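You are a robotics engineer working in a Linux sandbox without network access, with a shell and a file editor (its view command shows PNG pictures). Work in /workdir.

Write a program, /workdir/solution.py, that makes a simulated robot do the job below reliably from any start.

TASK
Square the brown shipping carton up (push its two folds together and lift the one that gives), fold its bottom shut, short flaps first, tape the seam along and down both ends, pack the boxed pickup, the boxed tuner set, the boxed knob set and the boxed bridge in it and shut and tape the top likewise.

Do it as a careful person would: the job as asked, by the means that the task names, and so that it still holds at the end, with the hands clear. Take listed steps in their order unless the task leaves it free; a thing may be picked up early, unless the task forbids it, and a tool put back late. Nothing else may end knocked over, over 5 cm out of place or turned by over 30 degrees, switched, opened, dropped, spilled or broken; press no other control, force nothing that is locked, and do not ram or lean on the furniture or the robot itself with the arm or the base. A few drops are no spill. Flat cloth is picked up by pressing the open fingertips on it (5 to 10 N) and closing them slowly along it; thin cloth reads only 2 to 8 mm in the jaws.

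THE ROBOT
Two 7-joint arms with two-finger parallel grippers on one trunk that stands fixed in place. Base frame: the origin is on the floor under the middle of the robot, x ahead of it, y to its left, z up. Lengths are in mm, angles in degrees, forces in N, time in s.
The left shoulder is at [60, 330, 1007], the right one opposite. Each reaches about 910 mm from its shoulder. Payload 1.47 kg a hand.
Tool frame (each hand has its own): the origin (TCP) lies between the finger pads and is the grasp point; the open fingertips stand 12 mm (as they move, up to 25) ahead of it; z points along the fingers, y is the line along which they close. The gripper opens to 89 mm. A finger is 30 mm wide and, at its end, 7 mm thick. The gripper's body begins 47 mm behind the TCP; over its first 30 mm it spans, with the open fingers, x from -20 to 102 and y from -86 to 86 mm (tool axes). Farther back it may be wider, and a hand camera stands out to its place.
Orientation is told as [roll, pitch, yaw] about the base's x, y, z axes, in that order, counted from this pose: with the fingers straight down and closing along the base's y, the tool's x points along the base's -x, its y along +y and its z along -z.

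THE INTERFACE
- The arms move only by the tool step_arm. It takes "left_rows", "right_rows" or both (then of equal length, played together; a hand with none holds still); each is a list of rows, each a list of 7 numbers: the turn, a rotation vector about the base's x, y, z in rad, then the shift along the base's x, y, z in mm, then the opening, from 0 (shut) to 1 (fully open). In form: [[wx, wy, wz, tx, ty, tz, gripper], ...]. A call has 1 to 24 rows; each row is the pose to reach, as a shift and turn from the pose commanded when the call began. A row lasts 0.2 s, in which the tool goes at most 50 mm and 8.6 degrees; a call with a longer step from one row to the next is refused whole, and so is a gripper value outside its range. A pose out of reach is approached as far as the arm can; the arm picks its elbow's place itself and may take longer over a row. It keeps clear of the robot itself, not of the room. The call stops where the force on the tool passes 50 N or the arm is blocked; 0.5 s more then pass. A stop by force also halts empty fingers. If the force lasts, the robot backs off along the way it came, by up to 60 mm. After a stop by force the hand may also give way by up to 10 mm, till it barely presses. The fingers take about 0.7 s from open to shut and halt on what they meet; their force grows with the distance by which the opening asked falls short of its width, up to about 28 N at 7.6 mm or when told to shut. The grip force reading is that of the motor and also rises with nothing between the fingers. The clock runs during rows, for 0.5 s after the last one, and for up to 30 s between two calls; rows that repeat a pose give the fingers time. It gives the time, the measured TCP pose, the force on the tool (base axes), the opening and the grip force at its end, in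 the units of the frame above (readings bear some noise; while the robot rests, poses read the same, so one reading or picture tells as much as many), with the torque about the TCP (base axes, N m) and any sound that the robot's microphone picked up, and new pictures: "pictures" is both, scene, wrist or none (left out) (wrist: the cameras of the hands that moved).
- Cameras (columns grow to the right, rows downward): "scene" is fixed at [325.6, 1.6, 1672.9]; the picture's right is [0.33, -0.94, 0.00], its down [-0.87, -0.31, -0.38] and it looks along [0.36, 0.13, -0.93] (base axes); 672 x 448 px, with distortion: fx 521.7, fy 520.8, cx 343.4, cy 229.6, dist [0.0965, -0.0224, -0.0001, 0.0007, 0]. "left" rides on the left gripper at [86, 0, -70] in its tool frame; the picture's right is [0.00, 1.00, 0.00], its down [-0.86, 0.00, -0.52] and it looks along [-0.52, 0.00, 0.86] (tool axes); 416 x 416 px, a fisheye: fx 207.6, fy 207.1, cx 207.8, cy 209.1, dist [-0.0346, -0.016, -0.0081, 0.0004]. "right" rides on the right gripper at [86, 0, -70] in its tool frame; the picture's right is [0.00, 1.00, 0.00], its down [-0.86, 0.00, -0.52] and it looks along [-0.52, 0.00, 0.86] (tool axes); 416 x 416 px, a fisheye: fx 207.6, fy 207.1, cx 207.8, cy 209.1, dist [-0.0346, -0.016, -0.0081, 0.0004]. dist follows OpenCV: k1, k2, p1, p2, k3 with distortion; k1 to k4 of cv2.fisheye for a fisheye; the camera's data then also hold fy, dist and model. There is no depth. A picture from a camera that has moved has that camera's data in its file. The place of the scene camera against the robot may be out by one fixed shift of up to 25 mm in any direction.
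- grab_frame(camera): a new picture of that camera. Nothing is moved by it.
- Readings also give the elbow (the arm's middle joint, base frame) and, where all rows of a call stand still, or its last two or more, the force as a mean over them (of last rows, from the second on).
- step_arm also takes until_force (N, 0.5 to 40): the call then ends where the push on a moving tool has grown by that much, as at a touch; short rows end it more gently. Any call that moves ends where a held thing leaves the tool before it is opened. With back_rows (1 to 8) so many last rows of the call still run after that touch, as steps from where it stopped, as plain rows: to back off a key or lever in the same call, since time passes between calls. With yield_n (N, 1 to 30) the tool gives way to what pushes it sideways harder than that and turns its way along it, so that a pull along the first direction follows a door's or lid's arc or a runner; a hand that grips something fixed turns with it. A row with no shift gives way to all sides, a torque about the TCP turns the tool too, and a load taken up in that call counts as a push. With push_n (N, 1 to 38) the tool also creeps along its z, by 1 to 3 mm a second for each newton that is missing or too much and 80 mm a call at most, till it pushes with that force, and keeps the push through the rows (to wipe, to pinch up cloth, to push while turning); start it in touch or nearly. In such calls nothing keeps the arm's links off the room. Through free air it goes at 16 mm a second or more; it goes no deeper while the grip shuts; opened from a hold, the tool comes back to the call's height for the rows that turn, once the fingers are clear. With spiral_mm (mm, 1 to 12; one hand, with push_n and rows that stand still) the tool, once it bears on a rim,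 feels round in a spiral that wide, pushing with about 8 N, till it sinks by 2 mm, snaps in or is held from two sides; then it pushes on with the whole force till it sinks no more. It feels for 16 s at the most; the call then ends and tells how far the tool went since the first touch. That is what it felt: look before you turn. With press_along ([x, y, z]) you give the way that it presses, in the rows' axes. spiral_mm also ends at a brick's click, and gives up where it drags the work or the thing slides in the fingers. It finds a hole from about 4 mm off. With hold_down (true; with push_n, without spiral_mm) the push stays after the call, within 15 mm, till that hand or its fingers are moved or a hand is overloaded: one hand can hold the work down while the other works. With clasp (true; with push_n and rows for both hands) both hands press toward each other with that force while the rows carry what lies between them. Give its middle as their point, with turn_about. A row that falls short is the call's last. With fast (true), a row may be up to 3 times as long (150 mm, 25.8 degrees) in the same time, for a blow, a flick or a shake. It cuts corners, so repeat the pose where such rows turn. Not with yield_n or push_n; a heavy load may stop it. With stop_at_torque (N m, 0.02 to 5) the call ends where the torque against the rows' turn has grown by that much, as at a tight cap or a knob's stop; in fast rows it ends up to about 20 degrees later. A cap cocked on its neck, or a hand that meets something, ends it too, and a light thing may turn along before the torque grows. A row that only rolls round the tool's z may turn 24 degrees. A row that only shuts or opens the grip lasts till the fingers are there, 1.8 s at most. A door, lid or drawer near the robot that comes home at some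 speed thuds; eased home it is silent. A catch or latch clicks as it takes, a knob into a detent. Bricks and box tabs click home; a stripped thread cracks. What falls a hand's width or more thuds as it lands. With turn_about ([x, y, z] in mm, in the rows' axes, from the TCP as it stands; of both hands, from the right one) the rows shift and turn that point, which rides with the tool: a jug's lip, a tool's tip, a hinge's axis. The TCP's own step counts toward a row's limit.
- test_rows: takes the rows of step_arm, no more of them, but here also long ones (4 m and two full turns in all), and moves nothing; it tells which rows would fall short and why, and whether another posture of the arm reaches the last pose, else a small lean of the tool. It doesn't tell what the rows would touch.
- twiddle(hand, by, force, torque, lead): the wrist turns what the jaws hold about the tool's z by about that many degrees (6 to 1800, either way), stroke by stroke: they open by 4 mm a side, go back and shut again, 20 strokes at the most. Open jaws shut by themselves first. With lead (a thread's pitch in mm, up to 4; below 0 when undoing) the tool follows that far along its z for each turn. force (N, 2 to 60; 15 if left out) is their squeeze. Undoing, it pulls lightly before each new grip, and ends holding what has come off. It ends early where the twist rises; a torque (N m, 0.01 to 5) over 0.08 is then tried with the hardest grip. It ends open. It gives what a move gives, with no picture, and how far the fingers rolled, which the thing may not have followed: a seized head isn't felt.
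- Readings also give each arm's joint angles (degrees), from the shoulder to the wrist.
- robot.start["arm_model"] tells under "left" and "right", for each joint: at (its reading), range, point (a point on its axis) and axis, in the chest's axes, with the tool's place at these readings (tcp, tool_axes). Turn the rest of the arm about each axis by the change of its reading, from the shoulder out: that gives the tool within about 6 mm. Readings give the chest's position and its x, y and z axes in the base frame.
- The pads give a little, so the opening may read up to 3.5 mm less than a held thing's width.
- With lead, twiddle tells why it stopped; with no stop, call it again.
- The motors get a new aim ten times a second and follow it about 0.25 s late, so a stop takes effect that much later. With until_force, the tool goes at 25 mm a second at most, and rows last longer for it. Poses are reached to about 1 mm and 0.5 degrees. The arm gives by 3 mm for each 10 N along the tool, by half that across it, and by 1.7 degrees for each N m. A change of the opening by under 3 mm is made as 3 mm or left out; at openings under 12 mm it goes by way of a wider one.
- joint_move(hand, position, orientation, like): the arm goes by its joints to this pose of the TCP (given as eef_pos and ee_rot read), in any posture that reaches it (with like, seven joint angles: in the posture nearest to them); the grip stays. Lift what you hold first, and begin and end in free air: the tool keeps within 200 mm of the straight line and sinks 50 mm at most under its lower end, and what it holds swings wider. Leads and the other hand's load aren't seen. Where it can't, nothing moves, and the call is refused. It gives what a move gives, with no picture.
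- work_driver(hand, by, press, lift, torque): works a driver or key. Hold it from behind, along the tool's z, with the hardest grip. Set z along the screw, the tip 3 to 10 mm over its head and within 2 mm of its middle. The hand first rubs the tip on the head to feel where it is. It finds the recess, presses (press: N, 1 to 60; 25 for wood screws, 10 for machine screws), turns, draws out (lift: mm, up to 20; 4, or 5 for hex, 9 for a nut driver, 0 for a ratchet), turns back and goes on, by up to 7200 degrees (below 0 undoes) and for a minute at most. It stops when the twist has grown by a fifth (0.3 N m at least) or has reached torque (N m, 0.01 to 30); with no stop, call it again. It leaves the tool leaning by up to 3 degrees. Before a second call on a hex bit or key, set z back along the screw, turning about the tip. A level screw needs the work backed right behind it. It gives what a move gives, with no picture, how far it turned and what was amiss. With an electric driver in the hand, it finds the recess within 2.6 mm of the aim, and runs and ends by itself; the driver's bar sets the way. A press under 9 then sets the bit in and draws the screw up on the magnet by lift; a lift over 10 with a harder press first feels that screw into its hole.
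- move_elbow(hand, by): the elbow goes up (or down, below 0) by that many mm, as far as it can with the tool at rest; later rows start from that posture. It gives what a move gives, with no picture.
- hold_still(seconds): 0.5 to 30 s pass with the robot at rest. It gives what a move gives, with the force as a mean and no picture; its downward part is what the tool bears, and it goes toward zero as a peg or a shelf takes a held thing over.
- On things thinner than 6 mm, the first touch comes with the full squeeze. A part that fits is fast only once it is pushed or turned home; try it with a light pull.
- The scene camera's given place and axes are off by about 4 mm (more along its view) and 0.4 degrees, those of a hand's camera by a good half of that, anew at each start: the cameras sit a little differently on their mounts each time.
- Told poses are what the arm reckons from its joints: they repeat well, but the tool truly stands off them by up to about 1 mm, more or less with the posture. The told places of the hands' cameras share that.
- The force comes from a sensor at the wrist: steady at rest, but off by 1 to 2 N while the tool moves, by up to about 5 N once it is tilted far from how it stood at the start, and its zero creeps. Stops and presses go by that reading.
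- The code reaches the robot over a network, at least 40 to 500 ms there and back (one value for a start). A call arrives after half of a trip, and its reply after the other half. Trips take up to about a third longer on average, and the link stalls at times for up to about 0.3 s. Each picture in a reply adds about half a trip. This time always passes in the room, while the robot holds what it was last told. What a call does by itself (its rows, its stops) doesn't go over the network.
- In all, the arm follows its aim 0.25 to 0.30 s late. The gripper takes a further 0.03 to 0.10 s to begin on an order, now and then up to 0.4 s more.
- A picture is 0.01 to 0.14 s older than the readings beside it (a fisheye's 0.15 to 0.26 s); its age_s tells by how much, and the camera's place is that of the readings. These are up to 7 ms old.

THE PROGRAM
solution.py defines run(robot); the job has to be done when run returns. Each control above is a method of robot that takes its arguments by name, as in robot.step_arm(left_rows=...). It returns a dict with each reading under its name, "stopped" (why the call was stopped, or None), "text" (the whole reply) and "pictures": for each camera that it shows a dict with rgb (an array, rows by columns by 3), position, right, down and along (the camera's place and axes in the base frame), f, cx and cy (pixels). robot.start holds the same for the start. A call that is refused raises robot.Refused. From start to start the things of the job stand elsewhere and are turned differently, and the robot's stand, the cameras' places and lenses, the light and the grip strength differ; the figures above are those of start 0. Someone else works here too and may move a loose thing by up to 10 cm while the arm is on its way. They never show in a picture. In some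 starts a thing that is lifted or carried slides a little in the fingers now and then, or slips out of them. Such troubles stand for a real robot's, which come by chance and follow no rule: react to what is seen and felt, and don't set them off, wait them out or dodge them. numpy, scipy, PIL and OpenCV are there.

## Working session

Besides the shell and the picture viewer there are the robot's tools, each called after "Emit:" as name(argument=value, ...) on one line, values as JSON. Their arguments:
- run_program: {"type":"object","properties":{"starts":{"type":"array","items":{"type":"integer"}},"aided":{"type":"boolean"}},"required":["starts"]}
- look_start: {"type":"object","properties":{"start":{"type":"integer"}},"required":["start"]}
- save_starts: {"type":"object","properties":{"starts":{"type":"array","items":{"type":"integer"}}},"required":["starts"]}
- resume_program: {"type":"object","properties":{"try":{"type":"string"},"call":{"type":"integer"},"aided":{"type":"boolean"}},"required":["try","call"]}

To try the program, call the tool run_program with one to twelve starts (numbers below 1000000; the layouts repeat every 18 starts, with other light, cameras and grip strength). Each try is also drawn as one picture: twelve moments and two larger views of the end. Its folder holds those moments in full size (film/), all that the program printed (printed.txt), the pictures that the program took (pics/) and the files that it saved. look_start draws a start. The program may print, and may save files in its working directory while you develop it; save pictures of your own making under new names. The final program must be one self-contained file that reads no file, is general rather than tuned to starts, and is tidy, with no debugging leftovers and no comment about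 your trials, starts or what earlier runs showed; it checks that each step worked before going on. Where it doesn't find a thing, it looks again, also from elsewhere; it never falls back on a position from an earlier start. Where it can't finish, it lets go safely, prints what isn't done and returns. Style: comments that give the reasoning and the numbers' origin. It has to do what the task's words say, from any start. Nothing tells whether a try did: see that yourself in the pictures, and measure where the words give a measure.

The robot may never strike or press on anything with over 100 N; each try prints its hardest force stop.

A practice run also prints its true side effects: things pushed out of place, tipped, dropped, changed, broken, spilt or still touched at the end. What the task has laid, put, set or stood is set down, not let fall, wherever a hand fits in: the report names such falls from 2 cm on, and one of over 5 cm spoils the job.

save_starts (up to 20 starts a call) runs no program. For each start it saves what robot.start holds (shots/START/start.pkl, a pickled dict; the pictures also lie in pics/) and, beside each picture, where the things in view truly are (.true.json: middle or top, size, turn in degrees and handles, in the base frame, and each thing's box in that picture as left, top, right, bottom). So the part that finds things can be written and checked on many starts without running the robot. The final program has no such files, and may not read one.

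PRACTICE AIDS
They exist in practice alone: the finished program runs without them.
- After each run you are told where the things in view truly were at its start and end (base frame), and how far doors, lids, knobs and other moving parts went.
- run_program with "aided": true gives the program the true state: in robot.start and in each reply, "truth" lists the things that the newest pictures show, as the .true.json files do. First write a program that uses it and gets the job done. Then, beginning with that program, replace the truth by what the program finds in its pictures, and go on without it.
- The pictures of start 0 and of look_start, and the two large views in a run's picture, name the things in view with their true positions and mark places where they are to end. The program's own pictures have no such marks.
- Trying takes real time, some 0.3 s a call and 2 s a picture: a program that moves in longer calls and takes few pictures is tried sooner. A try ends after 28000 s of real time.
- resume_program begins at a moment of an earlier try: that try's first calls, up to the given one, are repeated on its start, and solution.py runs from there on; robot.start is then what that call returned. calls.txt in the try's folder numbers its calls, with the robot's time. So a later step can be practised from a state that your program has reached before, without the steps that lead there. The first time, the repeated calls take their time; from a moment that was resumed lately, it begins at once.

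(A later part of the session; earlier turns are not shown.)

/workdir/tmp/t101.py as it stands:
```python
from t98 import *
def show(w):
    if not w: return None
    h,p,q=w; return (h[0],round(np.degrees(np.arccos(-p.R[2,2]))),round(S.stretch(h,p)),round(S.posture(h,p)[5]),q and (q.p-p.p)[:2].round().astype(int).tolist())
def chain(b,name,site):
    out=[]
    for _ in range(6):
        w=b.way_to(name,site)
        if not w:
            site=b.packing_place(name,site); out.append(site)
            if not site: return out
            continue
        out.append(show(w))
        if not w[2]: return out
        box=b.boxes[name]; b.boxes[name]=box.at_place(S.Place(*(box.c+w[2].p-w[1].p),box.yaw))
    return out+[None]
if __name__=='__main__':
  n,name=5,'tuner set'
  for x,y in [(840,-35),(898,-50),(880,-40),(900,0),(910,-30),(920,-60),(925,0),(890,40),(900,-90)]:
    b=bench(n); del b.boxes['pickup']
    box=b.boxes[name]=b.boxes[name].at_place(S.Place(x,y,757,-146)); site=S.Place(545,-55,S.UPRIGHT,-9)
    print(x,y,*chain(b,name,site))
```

```bash
cd /workdir && cat src/p4_run.py; cat src/p9_dev.py
```

```text
# ------------------------------------------------------------------ the job

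# Places (x, y of the left hand, lean ahead) from which the two cameras together see the whole bench.
VIEWPOINTS = (520, 200, 0), (600, 150, 25), (560, 420, 25), (430, 300, 0)


def viewpoint(x, y, lean):
    return lambda side: Pose(np.array([x, y * side, 1060.0]), turn(Y, -lean) @ leaning(side * Y), 1.0)


def end_view(carton, end, hand):
    """A pose from which a camera sees the tape on an end wall."""
    out = HANDS[hand] * carton.u
    if end > 0:
        return within_reach(hand, Pose(carton.at(125, 0, LID + 60) + 70 * out, leaning(out + carton.e), 1.0))
    return Pose(carton.at(-195, 0, LID + 65), turn(carton.u, -25) @ leaning(out + 0.1 * carton.e), 1.0)


class Job:
    """The steps in their order. Each is checked by sight, and tried again if it has not worked."""

    def __init__(self, robot):
        self.arms = Arms(robot)
        self.eyes = Eyes(robot, self.arms)
        self.gun = Gun(self.arms, self.eyes)
        self.bench, self.unseen = None, []
        self.flat = self.site = self.carton = None      # where the carton lies, where it is to stand, where it stands
        self.flaps, self.views = OPEN, []               # the last look at the standing carton
        self.levels = {1: FLOOR, -1: FLOOR}             # the top of the stack at each end
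        self.grasp = self.seat = None                   # where the box in work was taken, and where it was left
        self.strips = 0                                 # strips laid on this seam without trouble
        self.retrying = False                           # whether the step in work has been tried before

    def steps(self):
        """(what, how, check) of each step."""
        def shutting(end):
            return [('fold the short %s flaps' % end, self.fold_short, partial(self.creased, ('far', 'near'), 36)),
                    ('fold the long %s flaps' % end, self.fold_long, partial(self.creased, ('left', 'right'), 28)),
                    ('tape the %s' % end, self.tape, self.taped),
                    ('put the gun back', self.restore_gun, self.gun_at_home)]

        return [('square the carton up', self.square, self.stands), *shutting('bottom'),
                ('turn the carton over', self.turn_over, self.upright),
                *(('pack the ' + name, partial(self.pack, name), partial(self.packed, name)) for name in BOXES),
                *shutting('top')]

    def achieve(self, what, how, check):
        def attempt(action):
            try:
                return action()
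            except Trouble as trouble:
                print('Trying to %s: %s.' % (what, trouble))
                self.let_go()
                self.survey()
                return False

        for tries in range(8):
            self.retrying = tries > 0
            attempt(how)
            if attempt(check):
                return
        raise Trouble('eight tries to %s failed' % what)

    def let_go(self):
        """Set down whatever is held, and take both hands up."""
        arms = self.arms
        for _ in range(3):
            try:
                if arms.clasping:
                    arms.clasping = False
                    lowest = min(hand_outline(pose)[:, 2].min() for pose in arms.aim.values())
                    arms.move(mm=5, until=5, **{h: shifted(pose, min(0, TABLE + 3 - lowest) * Z) for h, pose in arms.aim.items()})
                    apart = 25 * unit((arms.aim['left'].p - arms.aim['right'].p) * (1, 1, 0))
                    arms.move(mm=6, **{h: shifted(arms.aim[h], side * apart) for h, side in HANDS.items()})
                if arms.holding['right'] == 'gun':
                    self.gun.put_back() if self.gun.seat else self.gun.release()
                for hand in HANDS:
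                    if arms.holding[hand]:
                        return_box(arms, hand, self.grasp)
                # A hand draws back along its fingers, unless it bears on the carton and would drag that along.
                arms.move(mm=8, **{h: shifted(pose, 25 * (Z if arms.force(h)[2] > 6 else -pose.R[:, 2]))
                                   for h, pose in arms.aim.items() if pose.p[2] < 1000})
                self.rise()
                return
            except Trouble as trouble:
                print('Letting go: %s.' % trouble)

    # Looking

    def rise(self):
        height = (self.carton.c[2] if self.carton else ON_FLAPS) + LONG_RISE + LONG_FLAP + 40
        self.arms.move(**{h: over(h, pose, height) for h, pose in self.arms.aim.items() if pose.p[2] < height - 1})

    def travel(self, pose):
        """Both hands go up over the flaps, and on to `pose(side)`."""
        self.rise()
        try:
            self.arms.move(**{h: self.arms.swing(h, pose(side)) for h, side in HANDS.items()})
        except FellShort:       # a joint is at its limit, and only another posture gets there
            for hand, side in HANDS.items():
                self.arms.joint_move(hand, pose(side))
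            self.arms.both(pose)
        for hand in HANDS:
            self.arms.elbow_up(hand)

    def wake(self):
        first = viewpoint(*VIEWPOINTS[0])
        for hand, side in HANDS.items():
            self.arms.joint_move(hand, first(side))
        self.arms.both(first)
        for hand in HANDS:
            self.eyes.calibrate(hand)
        self.survey()
        self.need(*self.unseen)
        self.gun.home = self.bench.gun

    def survey(self):
        """Find all that lies on the bench, from one viewpoint after another as long as something is missing."""
        views = []
        standing = [self.carton.corners(HALF_LONG, HALF_WIDE, LONG_RISE + LONG_FLAP)] if self.carton else []
        self.unseen = ['gun', *(self.bench.boxes if self.bench else BOXES), *(() if self.carton else ['carton'])]
        for point in VIEWPOINTS:
            self.travel(viewpoint(*point))
            views += self.eyes.views(standing)
            self.bench = self.bench or find_bench(views)
            if self.bench:
                # Glare in one view spoils its blend with the others, so the newest two are also tried alone.
                # A doubtful match counts only once all the views are in.
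                for some, least in ((views[-2:], 0.65), (views, 0.6 if point is VIEWPOINTS[-1] else 0.65)):
                    self.unseen = [name for name in self.unseen if not self.spot(name, some, self.bench.area, least)]
                self.unseen += self.bench.mistaken(self.unseen)
            if not self.unseen:
                return

    def spot(self, name, views, area, least=0.65):
        """Look for a thing in an area, and note and tell where it is seen. `least` is the score asked of a box."""
        bench = self.bench
        if name == 'carton':
            seen = find_flat(views, area, self.flat)
            self.flat = seen or self.flat
        elif name == 'gun':
            seen = find_gun(views, area, bench.gun)
            bench.gun = seen or bench.gun
        else:
            seen = find_box(views, area, name, bench.gun, bench.boxes[name], bool(self.grasp), least)
            bench.boxes[name] = seen or bench.boxes[name]
        return seen

    def need(self, *names):
        missing = [name for name in names if name in self.unseen]
        if missing:
            raise Trouble('not to be seen: ' + ', '.join(missing))

    def approach(self, name, last, radius, **stops):
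        """Go down to a thing, looking at each stop, since someone may move it. Tells just where it is."""
        for poses in zip(*stops.values()):
            self.arms.move(**dict(zip(stops, poses)))
            # From close up the hand's shade dulls the edges, but a match counts only at the thing's last place.
            seen = self.spot(name, [self.eyes.view(hand) for hand in stops], around(last, radius), 0.5)
            if not seen or seen.off(last) > 12:
                raise Trouble('the %s is no longer where it was' % name)
        return seen

    def look(self, *states):
        """Look at the standing carton from both sides, or else from above; its flaps may be in these states."""
        last = self.carton
        for pose in (lambda side: Pose(last.at(0, 100 * side, 215), leaning(side * last.u, 25), 1.0),
                     viewpoint(*VIEWPOINTS[0])):
            self.travel(pose)
            if self.see(self.eyes.views(), *states):
                return
        raise Trouble('the carton is not to be seen as it should stand')

    def see(self, views, *states):
        found = find_carton(views, self.carton, states)
        if found:
            (self.carton, self.flaps), self.views = found, views
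        return bool(found)

    def bends(self, names):
        return [flap_angle(self.views, self.carton, self.flaps, name) for name in names]

    # The carton

    def square(self):
        arms, self.site = self.arms, None
        for _ in range(5):
            self.need('carton')
            mirror = 1 if self.flat.e[0] > 0 else -1
            flat = Place(*self.flat.c, wrap(self.flat.yaw, 180))
            site = self.bench.taping_place(ON_FLAPS)
            goal = self.bench.squaring_place(flat, mirror, site)
            stop = on_top if goal.off(flat) > 1 else beside_fold
            seen = self.approach('carton', self.flat, 300, **{h: [on_top(flat, side, 85)] for h, side in HANDS.items()})
            flat = Place(*seen.c, wrap(seen.yaw, 180))
            arms.both(lambda side: [stop(flat, side, 85), stop(flat, side, 22)])
            if stop is beside_fold:
                self.site = site
                square_up(arms, flat, mirror, site)
                return
            slide_flat(arms, flat, goal)
            self.survey()
        raise Trouble('it does not slide to where the fingers have room')

    def stands(self):
        if not self.site:
            return False
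        self.carton = self.site
        try:
            self.look(OPEN)
        except Trouble:
            self.carton = None
            raise
        return True

    def fold_short(self):
        if self.carton.c[2] < ON_FLAPS - 1:
            self.site = self.bench.taping_place(UPRIGHT, self.carton)
            self.shift(self.site)
        self.look(OPEN, HALF_FOLDED)
        # Over a stack, a flap can go past flat only until its edge comes down on the box.
        deepest = {end: min(125, 94 + math.degrees(math.asin(min(1, (CEILING - level) / SHORT_FLAP))))
                   for end, level in self.levels.items()}
        fold_short_flaps(self.arms, self.carton, deepest)

    def fold_long(self):
        self.strips = 0
        fold_long_flaps(self.arms, self.carton, self.bends(('left', 'right')) if self.retrying else (0, 0))

    def creased(self, names, least):
        self.look(OPEN, HALF_FOLDED, FOLDED)
        return min(self.bends(names)) > least

    def turn_over(self):
        self.look(SHUT)
        turn_over(self.arms, self.carton, self.site)
        self.carton = self.site.raised(UPRIGHT)

    def upright(self):
        if self.carton.c[2] > UPRIGHT + 1:
            return False
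        self.look(OPEN)
        return True

    def shift(self, goal):
        if goal is not self.carton:
            self.look(self.flaps)
            slide_carton(self.arms, self.carton, goal)
            self.carton = goal
            self.look(self.flaps)

    # The tape

    def ready_gun(self):
        """A gun that has fallen is first laid as the hand needs it."""
        for _ in range(3):
            self.need('gun')
            if self.bench.gun_is_ready(self.carton):
                return
            arms, way = self.arms, self.bench.way_to_gun(self.carton)
            if not way:
                break
            grasp, goal = way
            self.rise()
            self.park('left')
            arms.move(right=arms.swing('right', over('right', grasp, max(CARRY_HEIGHT, arms.aim['right'].p[2]))))
            arms.elbow_up('right')
            arms.move(mm=25, right=[shifted(grasp, -k * grasp.R[:, 2]) for k in (90, 50)])
            self.gun.relay(grasp, self.bench.gun, goal)
            self.survey()
        raise Trouble('the gun lies where the hand cannot take it')

    def fetch_gun(self):
        arms, place = self.arms, self.bench.gun
        above = Pose(place.at(30, 0, 150), leaning(place.e), 0.55)
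        arms.move(right=[Pose(above.p + 100 * Z, leaning(place.e - place.u), 0.55), above])
        arms.elbow_up('right')
        place = self.approach('gun', place, 240, right=[above, shifted(gun_grasp(place), 65 * Z)])
        arms.move(right=shifted(gun_grasp(place), 50 * Z))
        self.gun.take(place)

    def return_gun(self):
        self.gun.put_back()
        if not self.spot('gun', [self.eyes.view('right')], around(self.gun.home, 240)):
            raise Trouble('the gun is not where it was laid')

    def gun_at_home(self):
        gun, home = self.bench.gun, self.gun.home
        return 'gun' not in self.unseen and max(norm(gun.at(*corner) - home.at(*corner)) for corner in ((-100, 0), (100, 80))) < 30

    def restore_gun(self):
        if not self.gun_at_home():
            self.ready_gun()
            self.fetch_gun()
            self.return_gun()

    def tape(self):
        self.ready_gun()
        self.look(FOLDED, SHUT)
        if self.carton.off(self.site) > 20:     # folding alone moves it by under 10 mm
            self.shift(self.site)
        hold_shut(self.arms, self.carton)
        if not self.see(self.eyes.views(), SHUT):
            raise Trouble('the flaps are not shut under the hand')
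        self.fetch_gun()
        self.gun.tape(self.carton)
        self.strips += 1
        self.return_gun()

    def taped(self):
        self.look(FOLDED, SHUT)
        carton = self.carton
        if self.flaps is not SHUT or not tape_shows(self.views, carton.at(-100, 0, LID), carton.at(100, 0, LID), carton.u):
            return False
        hands = min((dict(zip((1, -1), order)) for order in itertools.permutations(HANDS)),
                    key=lambda hands: sum(strain(hand, end_view(carton, end, hand)) for end, hand in hands.items()))
        self.arms.move(**{hand: self.arms.swing(hand, end_view(carton, end, hand)) for end, hand in hands.items()})
        ends = [tape_shows([self.eyes.view(hand)], *(carton.at(end * HALF_LONG, 0, LID - down) for down in (6, 38)), carton.u)
                for end, hand in hands.items()]
        # In the walls' shade the tape can be too faint to see. Two strips laid by feel will do then.
        return all(ends) or self.strips > 1

    # The boxes

    def park(self, hand):
        """A hand makes room for the other, and keeps the carton in view."""
        side = HANDS[hand]
        pose = Pose(self.carton.at(-60, 230 * side, 230), leaning(side * self.carton.u, 20), 1.0)
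        if norm(pose.p - self.arms.aim[hand].p) > 30:
            self.arms.move(**{hand: self.arms.swing(hand, pose)})

    def fetch(self, name):
        """Grasp a box and lift it, after making room for the hand if need be. Tells which hand has it."""
        arms, bench = self.arms, self.bench
        for _ in range(10):
            self.need(name)
            box, way = bench.boxes[name], bench.way_to(name, self.carton)
            if not way:
                goal = bench.packing_place(name, self.carton)
                if not goal:
                    break
                self.shift(goal)
                continue
            hand, pose, pulled = way
            self.park(OTHER[hand])
            arms.move(**{hand: arms.swing(hand, over(hand, pose))})
            seen = self.approach(name, box, 130, **{hand: [over(hand, pose, TABLE + 150), shifted(pose, 33 * Z)]})
            pose = moved_with(pose, box, seen)
            arms.move(**{hand: shifted(pose, 28 * Z)})
            if not pulled:
                self.grasp = pose
                grasp_box(arms, hand, seen, pose)
                return hand
            slide_box(arms, hand, pose, pulled)
            if not self.spot(name, [self.eyes.view(hand)], around(seen, 290)):
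                self.survey()
        raise Trouble('no hand gets at it')

    def stow(self, hand, box):
        """Set a held box on its own stack or, if something is in the way there, wherever the flaps will shut over it."""
        arms, own = self.arms, BOXES[box.name][1]
        for end, lenient in ((own, False), (own, True), (-own, True)):
            level = self.levels[end]
            arms.move(**{hand: arms.swing(hand, over(hand, stack_pose(self.carton, box.size, end, level, 14)))})
            held = arms.pose(hand)
            load = held.p + np.array(list(itertools.product((-HAND_BACK, 45), (-28, 28), (8, 50)))) @ held.R.T
            if not self.see(self.eyes.views([load]), OPEN):
                raise Trouble('the carton is not to be seen')
            level = set_box(arms, hand, box, self.carton, end, level, CEILING - 4 - level - box.size[2] if lenient else 14)
            if level:
                return end, level
        raise Trouble('something in the carton is in its way')

    def pack(self, name):
        hand = self.fetch(name)
        try:
            self.seat = (hand, *self.stow(hand, self.bench.boxes[name]))
        except Dropped as drop:
            self.survey()
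            if name in self.unseen and self.carton.gap(drop.where[None], HALF_LONG, HALF_WIDE) < 30:
                self.seat = hand, BOXES[name][1], self.levels[BOXES[name][1]]
            raise

    def packed(self, name):
        """The box shows where it was set, or it was last over the carton and is nowhere on the bench."""
        if not self.seat:
            return False
        (hand, end, level), box, self.seat = self.seat, self.bench.boxes[name], None
        views = self.eyes.views()
        self.see(views, OPEN)
        pose = stack_pose(self.carton, box.size, end, level, 2)
        x, y, _ = pose.p + (box.size[0] / 2 - HAND_BACK) * pose.R[:, 0]
        guesses = (box.at_place(Place(x, y, level + box.size[2] / 2, bearing(pose.R[:, 0]) + half)) for half in (0, 180))
        if best_of((fit_box([views[hand == 'right']], guess, 15, 15) for guess in guesses), 0.62):
            self.levels[end] = level + box.size[2]
        else:
            self.survey()
            if name not in self.unseen:
                return False
        self.grasp = None
        del self.bench.boxes[name]
        return True


def run(robot):
    job = Job(robot)
    to_do = job.steps()
    try:
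        job.wake()
        while to_do:
            job.achieve(*to_do[0])
            del to_do[0]
    except Trouble as trouble:
        print('Stopped: %s. Not done: %s.' % (trouble, '; '.join(step[0] for step in to_do)))
    job.let_go()


# ---- dev only: logs against the truth
import json, sys, time as _time
CN = 'brown shipping carton'
_T = {}
def _log(*a): open('dev.txt', 'a').write(' '.join(map(str, a)) + '\n')
def _who():
    f = sys._getframe(2); names = []
    while f:
        if isinstance(f.f_locals.get('self'), Job) and f.f_code.co_name not in ('attempt', 'achieve', '<genexpr>', '<listcomp>', '<setcomp>'): names.append(f.f_code.co_name)
        f = f.f_back
    return '.'.join(names[::-1])
def _picture(self, hand):
    o = self.robot.grab_frame(camera=hand); self.arms.now = {**self.arms.now, **o}; c = o['pictures'][hand]
    tr = o.get('truth') or []
    if isinstance(tr, dict): tr = tr.get('things', [])
    for t in tr: _T[t['name']] = t
    open('views.jsonl', 'a').write(json.dumps(dict(tag=_who(), cam=hand, position=list(map(float, c['position'])), truth=tr,
        now={k: v for k, v in self.arms.now.items() if k.startswith(('left_', 'right_', 'time'))})) + '\n')
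    _T['time'] = self.arms.now['time']
    return c
Eyes.picture = _picture
def _err(a, b, period=360):
    d = (a.c - b.c) @ b.R; return '%+.1f %+.1f %+.1f' % (d[0], d[1], wrap(a.yaw - b.yaw, period))
def _angles():
    return ' '.join(f"{n[22:].replace(' flap','').replace('bottom','B').replace('top','T').replace(' wall','W').replace(' ','')}={t['now']:.0f}"
                    for n, t in sorted(_T.items()) if n.startswith(CN) and 'now' in t and abs(t['now']) >= 1.5 and 'back wall' not in n and 'right wall' not in n)
def _true(kind, r, a):
    T = _T
    if kind == 'find_flat':
        t = T[CN + ' back wall']; v = -unit(t['axis']); c = np.array(t['centre']) + 75 * np.cross(Z, v); t = Place(c[0], c[1], 740, bearing(v))
    if kind == 'find_gun':
        t = T['red tape gun']; t = Place(*(np.array(t['centre']) + turn(Z, t['yaw']) @ (-42, -17, 0))[:2], 769, t['yaw'])
    if kind == 'find_box':
        t = T['boxed ' + a[2]]; t = Place(*t['centre'], t['yaw'])
    if kind == 'find_carton':
        q = T[CN]; yaw = wrap(q['yaw'], 180); P = Place(0, 0, 0, yaw); ins = np.array(T[CN + ' inside']['top']); rc = np.array(q['centre'])
        c = rc + 76.5 * np.sign((ins - rc) @ P.u) * P.u; t = Place(c[0], c[1], rc[2], yaw)
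        return (f"err {_err(r[0], t)}" if r else f'true {t}') + f" z{rc[2]:.0f} tilt{q['tilt']} {_angles()}"
    return f'err {_err(r, t)}' if r else f'true {t}'
_best = best_of; _scores = []
def best_of(fits, least):
    fits = list(fits); _scores[:] = sorted((round(float(s), 2) for _, s in fits), reverse=True)[:3]
    if sys._getframe(1).f_code.co_name == 'packed':
        b = max(fits, key=lambda f: f[1])[0]; t = _T.get('boxed ' + b.name)
        _log('   packed', b.name, _scores, t and (_err(b, Place(*t['centre'], t['yaw']), 180), t['centre'][2], t['tilt']))
    return _best(fits, least)
def _wrap(kind):
    f = globals()[kind]
    def g(*a, **k):
        t0 = _time.process_time(); r = f(*a, **k)
        try: tr = _true(kind, r, a)
        except Exception as e: tr = ''
        shown = (r[0], list(r[1].values())[::2]) if kind == 'find_carton' and r else r
        _log(f"{_T.get('time', 0):.0f} {_who()} {kind[5:] if kind[:4] == 'find' else kind}", a[2] if kind == 'find_box' else a[3] if kind == 'flap_angle' else '', shown, _scores if kind[:4] == 'find' else '', tr, 't%.1f' % (_time.process_time() - t0))
        return r
    globals()[kind] = g
for _k in ('find_flat', 'find_gun', 'find_box', 'find_carton', 'flap_angle', 'tape_shows'): _wrap(_k)
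_seat = Eyes.gun_seat
def _gun_seat(self, last):
    s = _seat(self, last); tr = ''
    if 'red tape gun' in _T:
        t = _T['red tape gun']; p, R = self.arms.pose('right')[:2]
        C = R.T @ (np.array(t['centre']) - p); H = R.T @ (np.array(t['handles'][0]) - p)
        d = math.degrees(math.atan2((C - H)[2], (C - H)[0])); Rg = turn(Y, -d); pg = C - Rg @ (42, C[1], 0)
        tr = f'true {pg.round(1)} {d:.1f} y{C[1]:.1f} roller err ' + (str((s.p + s.R @ ROLLER - pg - Rg @ ROLLER).round(1)) if s else '')
    _log(f"{_T['time']:.0f}   seat", s and s.p.round(1), _scores[:1], tr)
    return s
Eyes.gun_seat = _gun_seat
_send = Arms._send
def _logged(self, rows, until):
    try:
        return _send(self, rows, until)
    finally:
        f = sys._getframe(1)
        while f.f_code.co_name in ('move', 'both', 'grip', 'through', '_restore', '<lambda>', 'press'): f = f.f_back
        o = self.now; j = lambda v, n=0: ' '.join(f'{x:.{n}f}' for x in v)
        s = f"{o['time']:.1f} {f.f_code.co_name}:{f.f_lineno}"
        for h in rows[0]: s += f" |{h[0]} {j(o[h + '_eef_pos'])} F {j(o[h + '_ft_force'], 1)} w{o[h + '_grip_width']:.0f}/{o[h + '_grip_force']:.0f} q {j(o[h + '_joint angles'])}"
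        open('moves.txt', 'a').write(s + ' ' + str(o.get('heard') or '') + ' ' + (o['stopped'] or '')[:75] + '\n')
Arms._send = _logged
_print = print
def print(*a): _print('[%.0f]' % _T.get('time', 0), *a); _log('!!!', *a)
_achieve = Job.achieve
def _ach(self, what, how, check):
    _log('==', what, self.arms.now['time'])
    _achieve(self, what, how, check)
Job.achieve = _ach
```

```bash
cd /workdir && cat tmp/t103.py; cat tmp/t102.py; cat tmp/audit.py
```

```text
from t101 import *
b=bench(3)
for k in list(S.BOXES)[:3]: del b.boxes[k]
b.boxes['bridge']=b.boxes['bridge'].at_place(S.Place(772,-185,754,-123)); print(chain(b,'bridge',S.Place(410,110,S.UPRIGHT,0)))
for n in range(18):
    b=bench(n); site=b.taping_place(S.ON_FLAPS).raised(S.UPRIGHT); out=[]
    for name in S.BOXES:
        c=chain(b,name,site); site=next((x for x in c[::-1] if isinstance(x,S.Place)),site)
        if len(c)>1: out+=[name[:3],*[x if not isinstance(x,tuple) else x[:2]+x[3:] for x in c[:-1]]]
        assert c[-1]; del b.boxes[name]
    print(n,*out)
from t101 import *
tot=0; low=0; bad=0; ln={}
for n,name,b,site in cases(int(sys.argv[1]),int(sys.argv[2])):
    box=b.boxes[name]
    if site.gap(S.block_outline(box,*box.size[:2]),S.HALF_LONG,S.HALF_WIDE)<3: continue
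    tot+=1; c=chain(b,name,site); ln[len(c)]=ln.get(len(c),0)+1
    if c[-1] is None: bad+=1; print('FAIL',n,name,box,*c,flush=True)
    elif any(isinstance(x,tuple) and x[3]<15 for x in c): low+=1; print('low',n,name,box,*c,flush=True)
print(tot,'bad',bad,'low',low,ln)
"""Montage per run: bottom seam, bottom ends, packed contents, top seam, top ends."""
import sys,glob,json,numpy as np
from PIL import Image, ImageDraw
rows=[]
for d in sorted(sum((glob.glob('/workdir/runs/%s*'%r) for r in sys.argv[1:]),[])):
    P=[]
    for f in sorted(glob.glob(d+'/pics/*.json'), key=lambda f:int(f.split('/')[-1].split('_')[0])):
        if 'scene' in f or 'true' in f: continue
        j=json.load(open(f)); P.append((f[:-5]+'.png',np.array(j['position']),np.array(j['along'])))
    def far(z): return [i for i,(f,p,a) in enumerate(P) if abs(p[2]-z)<2 and abs(a[2]+0.86)<0.02 and a[0]<-0.15 and abs(a[1])>0.2]
    b,t=far(866+52.75+60+70),far(792.75+52.75+60+70)
    row=[]
    for idx in (b,t):
        if idx:
            i=idx[-1]; row+= [P[i-1][0],P[i][0],P[min(i+1,len(P)-1)][0]]
    # packed contents: the last look from both sides before the short top flaps are folded
    looks=[i for i,(f,p,a) in enumerate(P) if b and i>b[-1] and abs(p[2]-(792.75+215+70*0.906-86*0.4226))<3]
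    first=[i for i in looks if i>b[-1]+8]
    if first: row.insert(3,P[first[0]][0])
    print(d,b,t,len(P))
    rows.append((d,row))
W=Image.new('RGB',(230*7,230*len(rows)))
for j,(d,r) in enumerate(rows):
    for i,f in enumerate(r): W.paste(Image.open(f).crop((68,40,348,320)).resize((230,230)),(230*i,230*j))
    ImageDraw.Draw(W).text((2,230*j+2),d.split('/')[-1],fill='yellow')
W.save('tmp/a.png')
```

Emit:
run_program(starts=[509,419,421,430,431,420], aided=true)

```text
start 509: the program ran to its end; ended at 776 s after 451 calls; force stops 0; side effects: none; picture: runs/071_start509/film.png
truly, at the start (base frame, mm): boxed pickup middle [675.0, 104.0, 758.0], turned 0.0 degrees; brown shipping carton inside top [528.0, -73.0, 818.0], turned -86.0 degrees; boxed tuner set middle [840.0, -34.0, 757.0], turned -145.0 degrees; boxed knob set middle [818.0, -161.0, 755.0], turned -90.0 degrees; boxed bridge middle [804.0, -281.0, 754.0], turned -61.0 degrees; brown shipping carton back bottom flap middle [495.0, -225.0, 751.0], turned to 0.0 degrees (shut 90.0, open 0.0); brown shipping carton back wall middle [584.0, -219.0, 751.0], turned to 178.0 degrees (shut 90.0, open 0.0); brown shipping carton back top flap middle [672.0, -212.0, 751.0], turned to 0.0 degrees (shut 90.0, open 0.0); brown shipping carton front bottom flap middle [484.0, -76.0, 742.0], turned to 0.0 degrees (shut 90.0, open 0.0); brown shipping carton left bottom flap middle [486.0, -45.0, 748.0], turned to 0.0 degrees (shut 90.0, open 0.0); brown shipping carton left wall middle [570.0, -39.0, 748.0], turned to 2.0 degrees (shut 90.0, open 0.0); red tape gun middle [659.0, -426.0, 769.0], turned -3.0 degrees; brown shipping carton front top flap middle [661.0, -63.0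, 742.0], turned to 0.0 degrees (shut 90.0, open 0.0); brown shipping carton left top flap middle [655.0, -33.0, 748.0], turned to 0.0 degrees (shut 90.0, open 0.0); wound copper coil middle [705.0, 300.0, 746.0], turned -90.0 degrees
truly, at the end (base frame, mm): brown shipping carton middle [563.0, 16.0, 792.0], turned -12.0 degrees; brown shipping carton right top flap middle [617.0, -75.0, 839.0], turned to 89.9 degrees (shut 90.0, open 0.0); brown shipping carton back top flap middle [545.0, -98.0, 843.0], turned to 90.2 degrees (shut 90.0, open 0.0); brown shipping carton right wall middle [655.0, -82.0, 792.0], turned to 87.6 degrees (shut 90.0, open 0.0); brown shipping carton left top flap middle [483.0, -44.0, 839.0], turned to 89.9 degrees (shut 90.0, open 0.0); brown shipping carton left wall middle [445.0, -38.0, 792.0], turned to 87.6 degrees (shut 90.0, open 0.0); brown shipping carton front top flap middle [555.0, -21.0, 843.0], turned to 90.3 degrees (shut 90.0, open 0.0); brown shipping carton back wall middle [537.0, -136.0, 792.0], turned to 92.4 degrees (shut 90.0, open 0.0); red tape gun middle [661.0, -427.0, 769.0], turned -1.0 degrees; carton leaflet middle [1042.0, -206.0, 873.0], turned -98.0 degrees
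truly, parts that move: brown shipping carton back bottom flap turns from 90 (shut) to 0 (open) degrees: 0 at the start, -0.3 to 90.3 on the way, 90 at the end; brown shipping carton back wall turns from 90 (shut) to 0 (open) degrees: 178 at the start, 45 to 178 on the way, 92.4 at the end; brown shipping carton back top flap turns from 90 (shut) to 0 (open) degrees: 0 at the start, -1.1 to 90.3 on the way, 90.2 at the end; brown shipping carton front bottom flap turns from 90 (shut) to 0 (open) degrees: 0 at the start, -0.8 to 90.3 on the way, 90 at the end; brown shipping carton left bottom flap turns from 90 (shut) to 0 (open) degrees: 0 at the start, 0 to 121.4 on the way, 89.7 at the end; brown shipping carton left wall turns from 90 (shut) to 0 (open) degrees: 2 at the start, 2 to 135 on the way, 87.6 at the end; brown shipping carton front top flap turns from 90 (shut) to 0 (open) degrees: 0 at the start, -1.5 to 90.3 on the way, 90.3 at the end; brown shipping carton left top flap turns from 90 (shut) to 0 (open) degrees: 0 at the start, 0 to 108.7 on the way, 89.9 at the end
[356] Trying to pack the tuner set: the left hand fell short of its pose.
[356] Letting go: the left hand fell short of its pose.
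[570] Trying to pack the bridge: the bridge is no longer where it was.

start 419: the program ran to its end; ended at 885 s after 481 calls; force stops 0; side effects: none; picture: runs/071_start419/film.png
truly, at the start (base frame, mm): boxed pickup middle [675.0, 104.0, 758.0], turned 0.0 degrees; brown shipping carton inside top [528.0, -73.0, 818.0], turned -86.0 degrees; boxed tuner set middle [840.0, -34.0, 757.0], turned -145.0 degrees; boxed knob set middle [818.0, -161.0, 755.0], turned -90.0 degrees; boxed bridge middle [804.0, -281.0, 754.0], turned -61.0 degrees; brown shipping carton back bottom flap middle [495.0, -225.0, 751.0], turned to 0.0 degrees (shut 90.0, open 0.0); brown shipping carton left bottom flap middle [486.0, -45.0, 748.0], turned to 0.0 degrees (shut 90.0, open 0.0); brown shipping carton left wall middle [570.0, -39.0, 748.0], turned to 2.0 degrees (shut 90.0, open 0.0); brown shipping carton front bottom flap middle [484.0, -76.0, 742.0], turned to 0.0 degrees (shut 90.0, open 0.0); brown shipping carton back wall middle [584.0, -219.0, 751.0], turned to 178.0 degrees (shut 90.0, open 0.0); brown shipping carton left top flap middle [655.0, -33.0, 748.0], turned to 0.0 degrees (shut 90.0, open 0.0); brown shipping carton front top flap middle [661.0, -63.0, 742.0], turned to 0.0 degrees (shut 90.0, open 0.0); brown shipping carton back top flap middle [672.0, -212.0, 751.0], turned to 0.0 degrees (shut 90.0, open 0.0); wound copper coil middle [705.0, 300.0, 746.0], turned -90.0 degrees; red tape gun middle [659.0, -426.0, 769.0], turned -3.0 degrees
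truly, at the end (base frame, mm): brown shipping carton middle [560.0, 115.0, 792.0], turned -6.0 degrees; brown shipping carton right top flap middle [622.0, 30.0, 839.0], turned to 90.0 degrees (shut 90.0, open 0.0); brown shipping carton back top flap middle [553.0, 0.0, 843.0], turned to 90.2 degrees (shut 90.0, open 0.0); brown shipping carton right wall middle [660.0, 27.0, 792.0], turned to 87.8 degrees (shut 90.0, open 0.0); brown shipping carton left top flap middle [486.0, 48.0, 839.0], turned to 90.0 degrees (shut 90.0, open 0.0); brown shipping carton left wall middle [448.0, 50.0, 792.0], turned to 87.8 degrees (shut 90.0, open 0.0); brown shipping carton front top flap middle [556.0, 77.0, 843.0], turned to 90.3 degrees (shut 90.0, open 0.0); brown shipping carton back wall middle [548.0, -38.0, 792.0], turned to 92.2 degrees (shut 90.0, open 0.0); wound copper coil middle [705.0, 300.0, 746.0], turned -90.0 degrees; flat ceramic magnet middle [755.0, 300.0, 743.0], turned -90.0 degrees; carton leaflet middle [1042.0, -206.0, 873.0], turned -98.0 degrees; red tape gun middle [663.0, -426.0, 769.0], turned 0.0 degrees; steel pole piece middle [911.0, 252.0, 756.0], turned -90.0 degrees; steel pole piece middle [943.0, 252.0, 756.0], turned -90.0 degrees
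truly, parts that move: brown shipping carton back bottom flap turns from 90 (shut) to 0 (open) degrees: 0 at the start, -1.4 to 90.3 on the way, 90 at the end; brown shipping carton left bottom flap turns from 90 (shut) to 0 (open) degrees: 0 at the start, 0 to 123 on the way, 89.7 at the end; brown shipping carton left wall turns from 90 (shut) to 0 (open) degrees: 2 at the start, 2 to 135 on the way, 87.8 at the end; brown shipping carton front bottom flap turns from 90 (shut) to 0 (open) degrees: 0 at the start, -1.5 to 90.3 on the way, 90 at the end; brown shipping carton back wall turns from 90 (shut) to 0 (open) degrees: 178 at the start, 45 to 178 on the way, 92.2 at the end; brown shipping carton left top flap turns from 90 (shut) to 0 (open) degrees: 0 at the start, 0 to 108.8 on the way, 90 at the end; brown shipping carton front top flap turns from 90 (shut) to 0 (open) degrees: 0 at the start, -0.2 to 90.3 on the way, 90.3 at the end; brown shipping carton back top flap turns from 90 (shut) to 0 (open) degrees: 0 at the start, -0.9 to 90.3 on the way, 90.2 at the end
[23] Trying to square the carton up: the folds slipped out of the fingers.
[55] Trying to square the carton up: the carton is not to be seen as it should stand.
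[405] Trying to pack the tuner set: the tuner set is no longer where it was.

start 421: the program ran to its end; ended at 949 s after 461 calls; force stops 0; side effects: none; picture: runs/071_start421/film.png
truly, at the start (base frame, mm): boxed pickup middle [728.0, 149.0, 758.0], turned 144.0 degrees; brown shipping carton inside top [545.0, -64.0, 818.0], turned -119.0 degrees; boxed tuner set middle [787.0, -5.0, 757.0], turned 30.0 degrees; boxed knob set middle [779.0, -137.0, 755.0], turned 73.0 degrees; boxed bridge middle [783.0, -263.0, 754.0], turned 0.0 degrees; brown shipping carton left bottom flap middle [524.0, -18.0, 748.0], turned to 0.0 degrees (shut 90.0, open 0.0); brown shipping carton back bottom flap middle [434.0, -174.0, 751.0], turned to 0.0 degrees (shut 90.0, open 0.0); brown shipping carton front bottom flap middle [506.0, -42.0, 742.0], turned to 0.0 degrees (shut 90.0, open 0.0); brown shipping carton back wall middle [512.0, -217.0, 751.0], turned to 178.0 degrees (shut 90.0, open 0.0); brown shipping carton left wall middle [599.0, -59.0, 748.0], turned to 2.0 degrees (shut 90.0, open 0.0); brown shipping carton back top flap middle [589.0, -260.0, 751.0], turned to 0.0 degrees (shut 90.0, open 0.0); brown shipping carton left top flap middle [673.0, -100.0, 748.0], turned to 0.0 degrees (shut 90.0, open 0.0); wound copper coil middle [655.0, 350.0, 746.0], turned -90.0 degrees; brown shipping carton front top flap middle [662.0, -128.0, 742.0], turned to 0.0 degrees (shut 90.0, open 0.0)
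truly, at the end (base frame, mm): brown shipping carton middle [509.0, 113.0, 792.0], turned -6.0 degrees; brown shipping carton right top flap middle [572.0, 28.0, 839.0], turned to 89.9 degrees (shut 90.0, open 0.0); brown shipping carton back top flap middle [503.0, -3.0, 843.0], turned to 90.0 degrees (shut 90.0, open 0.0); brown shipping carton right wall middle [611.0, 26.0, 792.0], turned to 88.1 degrees (shut 90.0, open 0.0); brown shipping carton left top flap middle [436.0, 44.0, 839.0], turned to 89.8 degrees (shut 90.0, open 0.0); brown shipping carton left wall middle [398.0, 46.0, 792.0], turned to 88.1 degrees (shut 90.0, open 0.0); brown shipping carton front top flap middle [506.0, 75.0, 843.0], turned to 90.2 degrees (shut 90.0, open 0.0); brown shipping carton back wall middle [499.0, -41.0, 792.0], turned to 91.9 degrees (shut 90.0, open 0.0); carton leaflet middle [972.0, -55.0, 873.0], turned -90.0 degrees; red tape gun middle [664.0, -387.0, 769.0], turned 5.0 degrees; wound copper coil middle [655.0, 350.0, 746.0], turned -90.0 degrees
truly, parts that move: brown shipping carton left bottom flap turns from 90 (shut) to 0 (open) degrees: 0 at the start, 0 to 123.3 on the way, 89.7 at the end; brown shipping carton back bottom flap turns from 90 (shut) to 0 (open) degrees: 0 at the start, 0 to 90.3 on the way, 90 at the end; brown shipping carton front bottom flap turns from 90 (shut) to 0 (open) degrees: 0 at the start, 0 to 90.3 on the way, 90 at the end; brown shipping carton back wall turns from 90 (shut) to 0 (open) degrees: 178 at the start, 45 to 178 on the way, 91.9 at the end; brown shipping carton left wall turns from 90 (shut) to 0 (open) degrees: 2 at the start, 2 to 135 on the way, 88.1 at the end; brown shipping carton back top flap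 turns from 90 (shut) to 0 (open) degrees: 0 at the start, -1.4 to 90.1 on the way, 90 at the end; brown shipping carton left top flap turns from 90 (shut) to 0 (open) degrees: 0 at the start, 0 to 108.8 on the way, 89.8 at the end; brown shipping carton front top flap turns from 90 (shut) to 0 (open) degrees: 0 at the start, -1.2 to 90.2 on the way, 90.2 at the end
[431] Trying to pack the tuner set: the tuner set left the left hand.
[492] Trying to pack the tuner set: the tuner set left the left hand.
[625] Trying to pack the knob set: the knob set left the right hand.

start 430: the program ran to its end; ended at 710 s after 395 calls; force stops 0; side effects: none; picture: runs/071_start430/film.png
truly, at the start (base frame, mm): brown shipping carton middle [634.0, -102.0, 742.0], turned -94.0 degrees; boxed pickup middle [678.0, 92.0, 758.0], turned -100.0 degrees; brown shipping carton inside top [590.0, -99.0, 818.0], turned -94.0 degrees; boxed tuner set middle [801.0, -31.0, 757.0], turned -91.0 degrees; boxed knob set middle [812.0, -165.0, 755.0], turned -103.0 degrees; boxed bridge middle [777.0, -304.0, 754.0], turned -92.0 degrees; brown shipping carton back bottom flap middle [535.0, -246.0, 751.0], turned to 0.0 degrees (shut 90.0, open 0.0); wound copper coil middle [705.0, 300.0, 746.0], turned -90.0 degrees; brown shipping carton back wall middle [624.0, -252.0, 751.0], turned to 178.0 degrees (shut 90.0, open 0.0); flat ceramic magnet middle [755.0, 300.0, 743.0], turned -90.0 degrees; brown shipping carton left bottom flap middle [552.0, -67.0, 748.0], turned to 0.0 degrees (shut 90.0, open 0.0); brown shipping carton front bottom flap middle [546.0, -96.0, 742.0], turned to 0.0 degrees (shut 90.0, open 0.0); brown shipping carton left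 wall middle [636.0, -72.0, 748.0], turned to 2.0 degrees (shut 90.0, open 0.0); red tape gun middle [662.0, -428.0, 769.0], turned -1.0 degrees; brass baseplate middle [720.0, 430.0, 749.0], turned -90.0 degrees; brown shipping carton back top flap middle [713.0, -258.0, 751.0], turned to 0.0 degrees (shut 90.0, open 0.0)
truly, at the end (base frame, mm): brown shipping carton middle [559.0, 27.0, 792.0], turned -6.0 degrees; brown shipping carton right top flap middle [623.0, -58.0, 839.0], turned to 89.9 degrees (shut 90.0, open 0.0); brown shipping carton back top flap middle [554.0, -88.0, 843.0], turned to 90.1 degrees (shut 90.0, open 0.0); brown shipping carton right wall middle [661.0, -61.0, 792.0], turned to 87.5 degrees (shut 90.0, open 0.0); brown shipping carton left top flap middle [486.0, -41.0, 839.0], turned to 89.9 degrees (shut 90.0, open 0.0); brown shipping carton left wall middle [448.0, -39.0, 792.0], turned to 87.5 degrees (shut 90.0, open 0.0); brown shipping carton front top flap middle [555.0, -11.0, 843.0], turned to 90.2 degrees (shut 90.0, open 0.0); brown shipping carton back wall middle [550.0, -126.0, 792.0], turned to 92.5 degrees (shut 90.0, open 0.0); carton leaflet middle [957.0, -85.0, 873.0], turned -89.0 degrees; red tape gun middle [663.0, -430.0, 769.0], turned 1.0 degrees
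truly, parts that move: brown shipping carton back bottom flap turns from 90 (shut) to 0 (open) degrees: 0 at the start, -1.9 to 90.3 on the way, 90 at the end; brown shipping carton back wall turns from 90 (shut) to 0 (open) degrees: 178 at the start, 45 to 178 on the way, 92.5 at the end; brown shipping carton left bottom flap turns from 90 (shut) to 0 (open) degrees: 0 at the start, -2 to 120.9 on the way, 89.7 at the end; brown shipping carton front bottom flap turns from 90 (shut) to 0 (open) degrees: 0 at the start, -1.5 to 90.3 on the way, 90 at the end; brown shipping carton left wall turns from 90 (shut) to 0 (open) degrees: 2 at the start, 2 to 135 on the way, 87.5 at the end; brown shipping carton back top flap turns from 90 (shut) to 0 (open) degrees: 0 at the start, -1.4 to 90.2 on the way, 90.1 at the end; brown shipping carton front top flap turns from 90 (shut) to 0 (open) degrees: 0 at the start, -1.5 to 90.2 on the way, 90.2 at the end; brown shipping carton left top flap turns from 90 (shut) to 0 (open) degrees: 0 at the start, 0 to 108.7 on the way, 89.9 at the end
[500] Trying to pack the bridge: the right hand does not feel the surface where it was seen.

start 431: the program ran to its end; ended at 666 s after 383 calls; force stops 0; side effects: none; picture: runs/071_start431/film.png
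truly, at the start (base frame, mm): boxed pickup middle [654.0, 246.0, 758.0], turned -99.0 degrees; brown shipping carton inside top [552.0, 77.0, 818.0], turned -107.0 degrees; boxed tuner set middle [807.0, 145.0, 757.0], turned -100.0 degrees; boxed knob set middle [790.0, 12.0, 755.0], turned 32.0 degrees; boxed bridge middle [810.0, -154.0, 754.0], turned 130.0 degrees; brown shipping carton left bottom flap middle [523.0, 118.0, 748.0], turned to 0.0 degrees (shut 90.0, open 0.0); brown shipping carton back bottom flap middle [465.0, -53.0, 751.0], turned to 0.0 degrees (shut 90.0, open 0.0); brown shipping carton front bottom flap middle [510.0, 91.0, 742.0], turned to 0.0 degrees (shut 90.0, open 0.0); brown shipping carton back wall middle [550.0, -79.0, 751.0], turned to 178.0 degrees (shut 90.0, open 0.0); brown shipping carton left wall middle [604.0, 93.0, 748.0], turned to 2.0 degrees (shut 90.0, open 0.0); brown shipping carton back top flap middle [635.0, -105.0, 751.0], turned to 0.0 degrees (shut 90.0, open 0.0); red tape gun middle [607.0, -288.0, 769.0], turned -1.0 degrees; brown shipping carton left top flap middle [685.0, 68.0, 748.0], turned to 0.0 degrees (shut 90.0, open 0.0); wound copper coil middle [705.0, 450.0, 746.0], turned -90.0 degrees; brown shipping carton front top flap middle [680.0, 38.0, 742.0], turned to 0.0 degrees (shut 90.0, open 0.0); flat ceramic magnet middle [755.0, 450.0, 743.0], turned -90.0 degrees
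truly, at the end (base frame, mm): brown shipping carton middle [559.0, 105.0, 792.0], turned -6.0 degrees; brown shipping carton right top flap middle [621.0, 20.0, 839.0], turned to 90.0 degrees (shut 90.0, open 0.0); brown shipping carton back top flap middle [551.0, -10.0, 843.0], turned to 90.3 degrees (shut 90.0, open 0.0); brown shipping carton right wall middle [659.0, 16.0, 792.0], turned to 88.1 degrees (shut 90.0, open 0.0); brown shipping carton left top flap middle [485.0, 37.0, 839.0], turned to 90.0 degrees (shut 90.0, open 0.0); brown shipping carton left wall middle [447.0, 40.0, 792.0], turned to 88.1 degrees (shut 90.0, open 0.0); brown shipping carton front top flap middle [555.0, 67.0, 843.0], turned to 90.3 degrees (shut 90.0, open 0.0); brown shipping carton back wall middle [547.0, -48.0, 792.0], turned to 91.9 degrees (shut 90.0, open 0.0); red tape gun middle [605.0, -287.0, 769.0], turned -1.0 degrees; carton leaflet middle [1049.0, 59.0, 873.0], turned -90.0 degrees
truly, parts that move: brown shipping carton left bottom flap turns from 90 (shut) to 0 (open) degrees: 0 at the start, 0 to 124.4 on the way, 89.7 at the end; brown shipping carton back bottom flap turns from 90 (shut) to 0 (open) degrees: 0 at the start, 0 to 90.3 on the way, 90 at the end; brown shipping carton front bottom flap turns from 90 (shut) to 0 (open) degrees: 0 at the start, 0 to 90.3 on the way, 90 at the end; brown shipping carton back wall turns from 90 (shut) to 0 (open) degrees: 178 at the start, 45 to 178 on the way, 91.9 at the end; brown shipping carton left wall turns from 90 (shut) to 0 (open) degrees: 2 at the start, 2 to 135 on the way, 88.1 at the end; brown shipping carton back top flap turns from 90 (shut) to 0 (open) degrees: 0 at the start, -0.7 to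 90.3 on the way, 90.3 at the end; brown shipping carton left top flap turns from 90 (shut) to 0 (open) degrees: 0 at the start, 0 to 108.8 on the way, 90 at the end; brown shipping carton front top flap turns from 90 (shut) to 0 (open) degrees: 0 at the start, -0.5 to 90.3 on the way, 90.3 at the end

start 420: the program ran to its end; ended at 680 s after 383 calls; force stops 0; side effects: none; picture: runs/071_start420/film.png
truly, at the start (base frame, mm): brown shipping carton middle [539.0, -49.0, 742.0], turned -94.0 degrees; boxed pickup middle [739.0, 90.0, 758.0], turned -115.0 degrees; brown shipping carton inside top [494.0, -46.0, 818.0], turned -94.0 degrees; boxed tuner set middle [725.0, -37.0, 757.0], turned 146.0 degrees; boxed knob set middle [533.0, 135.0, 755.0], turned 20.0 degrees; boxed bridge middle [752.0, -172.0, 754.0], turned 93.0 degrees; brown shipping carton back bottom flap middle [439.0, -192.0, 751.0], turned to 0.0 degrees (shut 90.0, open 0.0); wound copper coil middle [605.0, 350.0, 746.0], turned -90.0 degrees; brown shipping carton left bottom flap middle [456.0, -13.0, 748.0], turned to 0.0 degrees (shut 90.0, open 0.0); brown shipping carton back wall middle [527.0, -199.0, 751.0], turned to 178.0 degrees (shut 90.0, open 0.0); brown shipping carton left wall middle [541.0, -19.0, 748.0], turned to 2.0 degrees (shut 90.0, open 0.0); flat ceramic magnet middle [655.0, 350.0, 743.0], turned -90.0 degrees; brown shipping carton front bottom flap middle [450.0, -43.0, 742.0], turned to 0.0 degrees (shut 90.0, open 0.0); red tape gun middle [518.0, -377.0, 769.0], turned 5.0 degrees; brown shipping carton left top flap middle [626.0, -26.0, 748.0], turned to 0.0 degrees (shut 90.0, open 0.0); brown shipping carton back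 top flap middle [616.0, -206.0, 751.0], turned to 0.0 degrees (shut 90.0, open 0.0)
truly, at the end (base frame, mm): brown shipping carton middle [498.0, 51.0, 792.0], turned -13.0 degrees; brown shipping carton right top flap middle [549.0, -41.0, 839.0], turned to 89.9 degrees (shut 90.0, open 0.0); brown shipping carton back top flap middle [477.0, -62.0, 843.0], turned to 90.1 degrees (shut 90.0, open 0.0); brown shipping carton right wall middle [587.0, -49.0, 792.0], turned to 87.8 degrees (shut 90.0, open 0.0); brown shipping carton left top flap middle [416.0, -7.0, 839.0], turned to 89.9 degrees (shut 90.0, open 0.0); brown shipping carton left wall middle [379.0, 1.0, 792.0], turned to 87.8 degrees (shut 90.0, open 0.0); brown shipping carton front top flap middle [489.0, 14.0, 843.0], turned to 90.2 degrees (shut 90.0, open 0.0); brown shipping carton back wall middle [468.0, -99.0, 792.0], turned to 92.2 degrees (shut 90.0, open 0.0); red tape gun middle [515.0, -374.0, 769.0], turned 5.0 degrees; carton leaflet middle [935.0, -130.0, 873.0], turned -85.0 degrees
truly, parts that move: brown shipping carton back bottom flap turns from 90 (shut) to 0 (open) degrees: 0 at the start, -1.3 to 90.3 on the way, 90 at the end; brown shipping carton left bottom flap turns from 90 (shut) to 0 (open) degrees: 0 at the start, 0 to 123.9 on the way, 89.7 at the end; brown shipping carton back wall turns from 90 (shut) to 0 (open) degrees: 178 at the start, 45 to 178 on the way, 92.2 at the end; brown shipping carton left wall turns from 90 (shut) to 0 (open) degrees: 2 at the start, 2 to 135 on the way, 87.8 at the end; brown shipping carton front bottom flap turns from 90 (shut) to 0 (open) degrees: 0 at the start, -1.9 to 90.3 on the way, 90 at the end; brown shipping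 carton left top flap turns from 90 (shut) to 0 (open) degrees: 0 at the start, 0 to 110.3 on the way, 89.9 at the end; brown shipping carton back top flap turns from 90 (shut) to 0 (open) degrees: 0 at the start, -1.5 to 90.2 on the way, 90.1 at the end; brown shipping carton front top flap turns from 90 (shut) to 0 (open) degrees: 0 at the start, -1.4 to 90.2 on the way, 90.2 at the end
```

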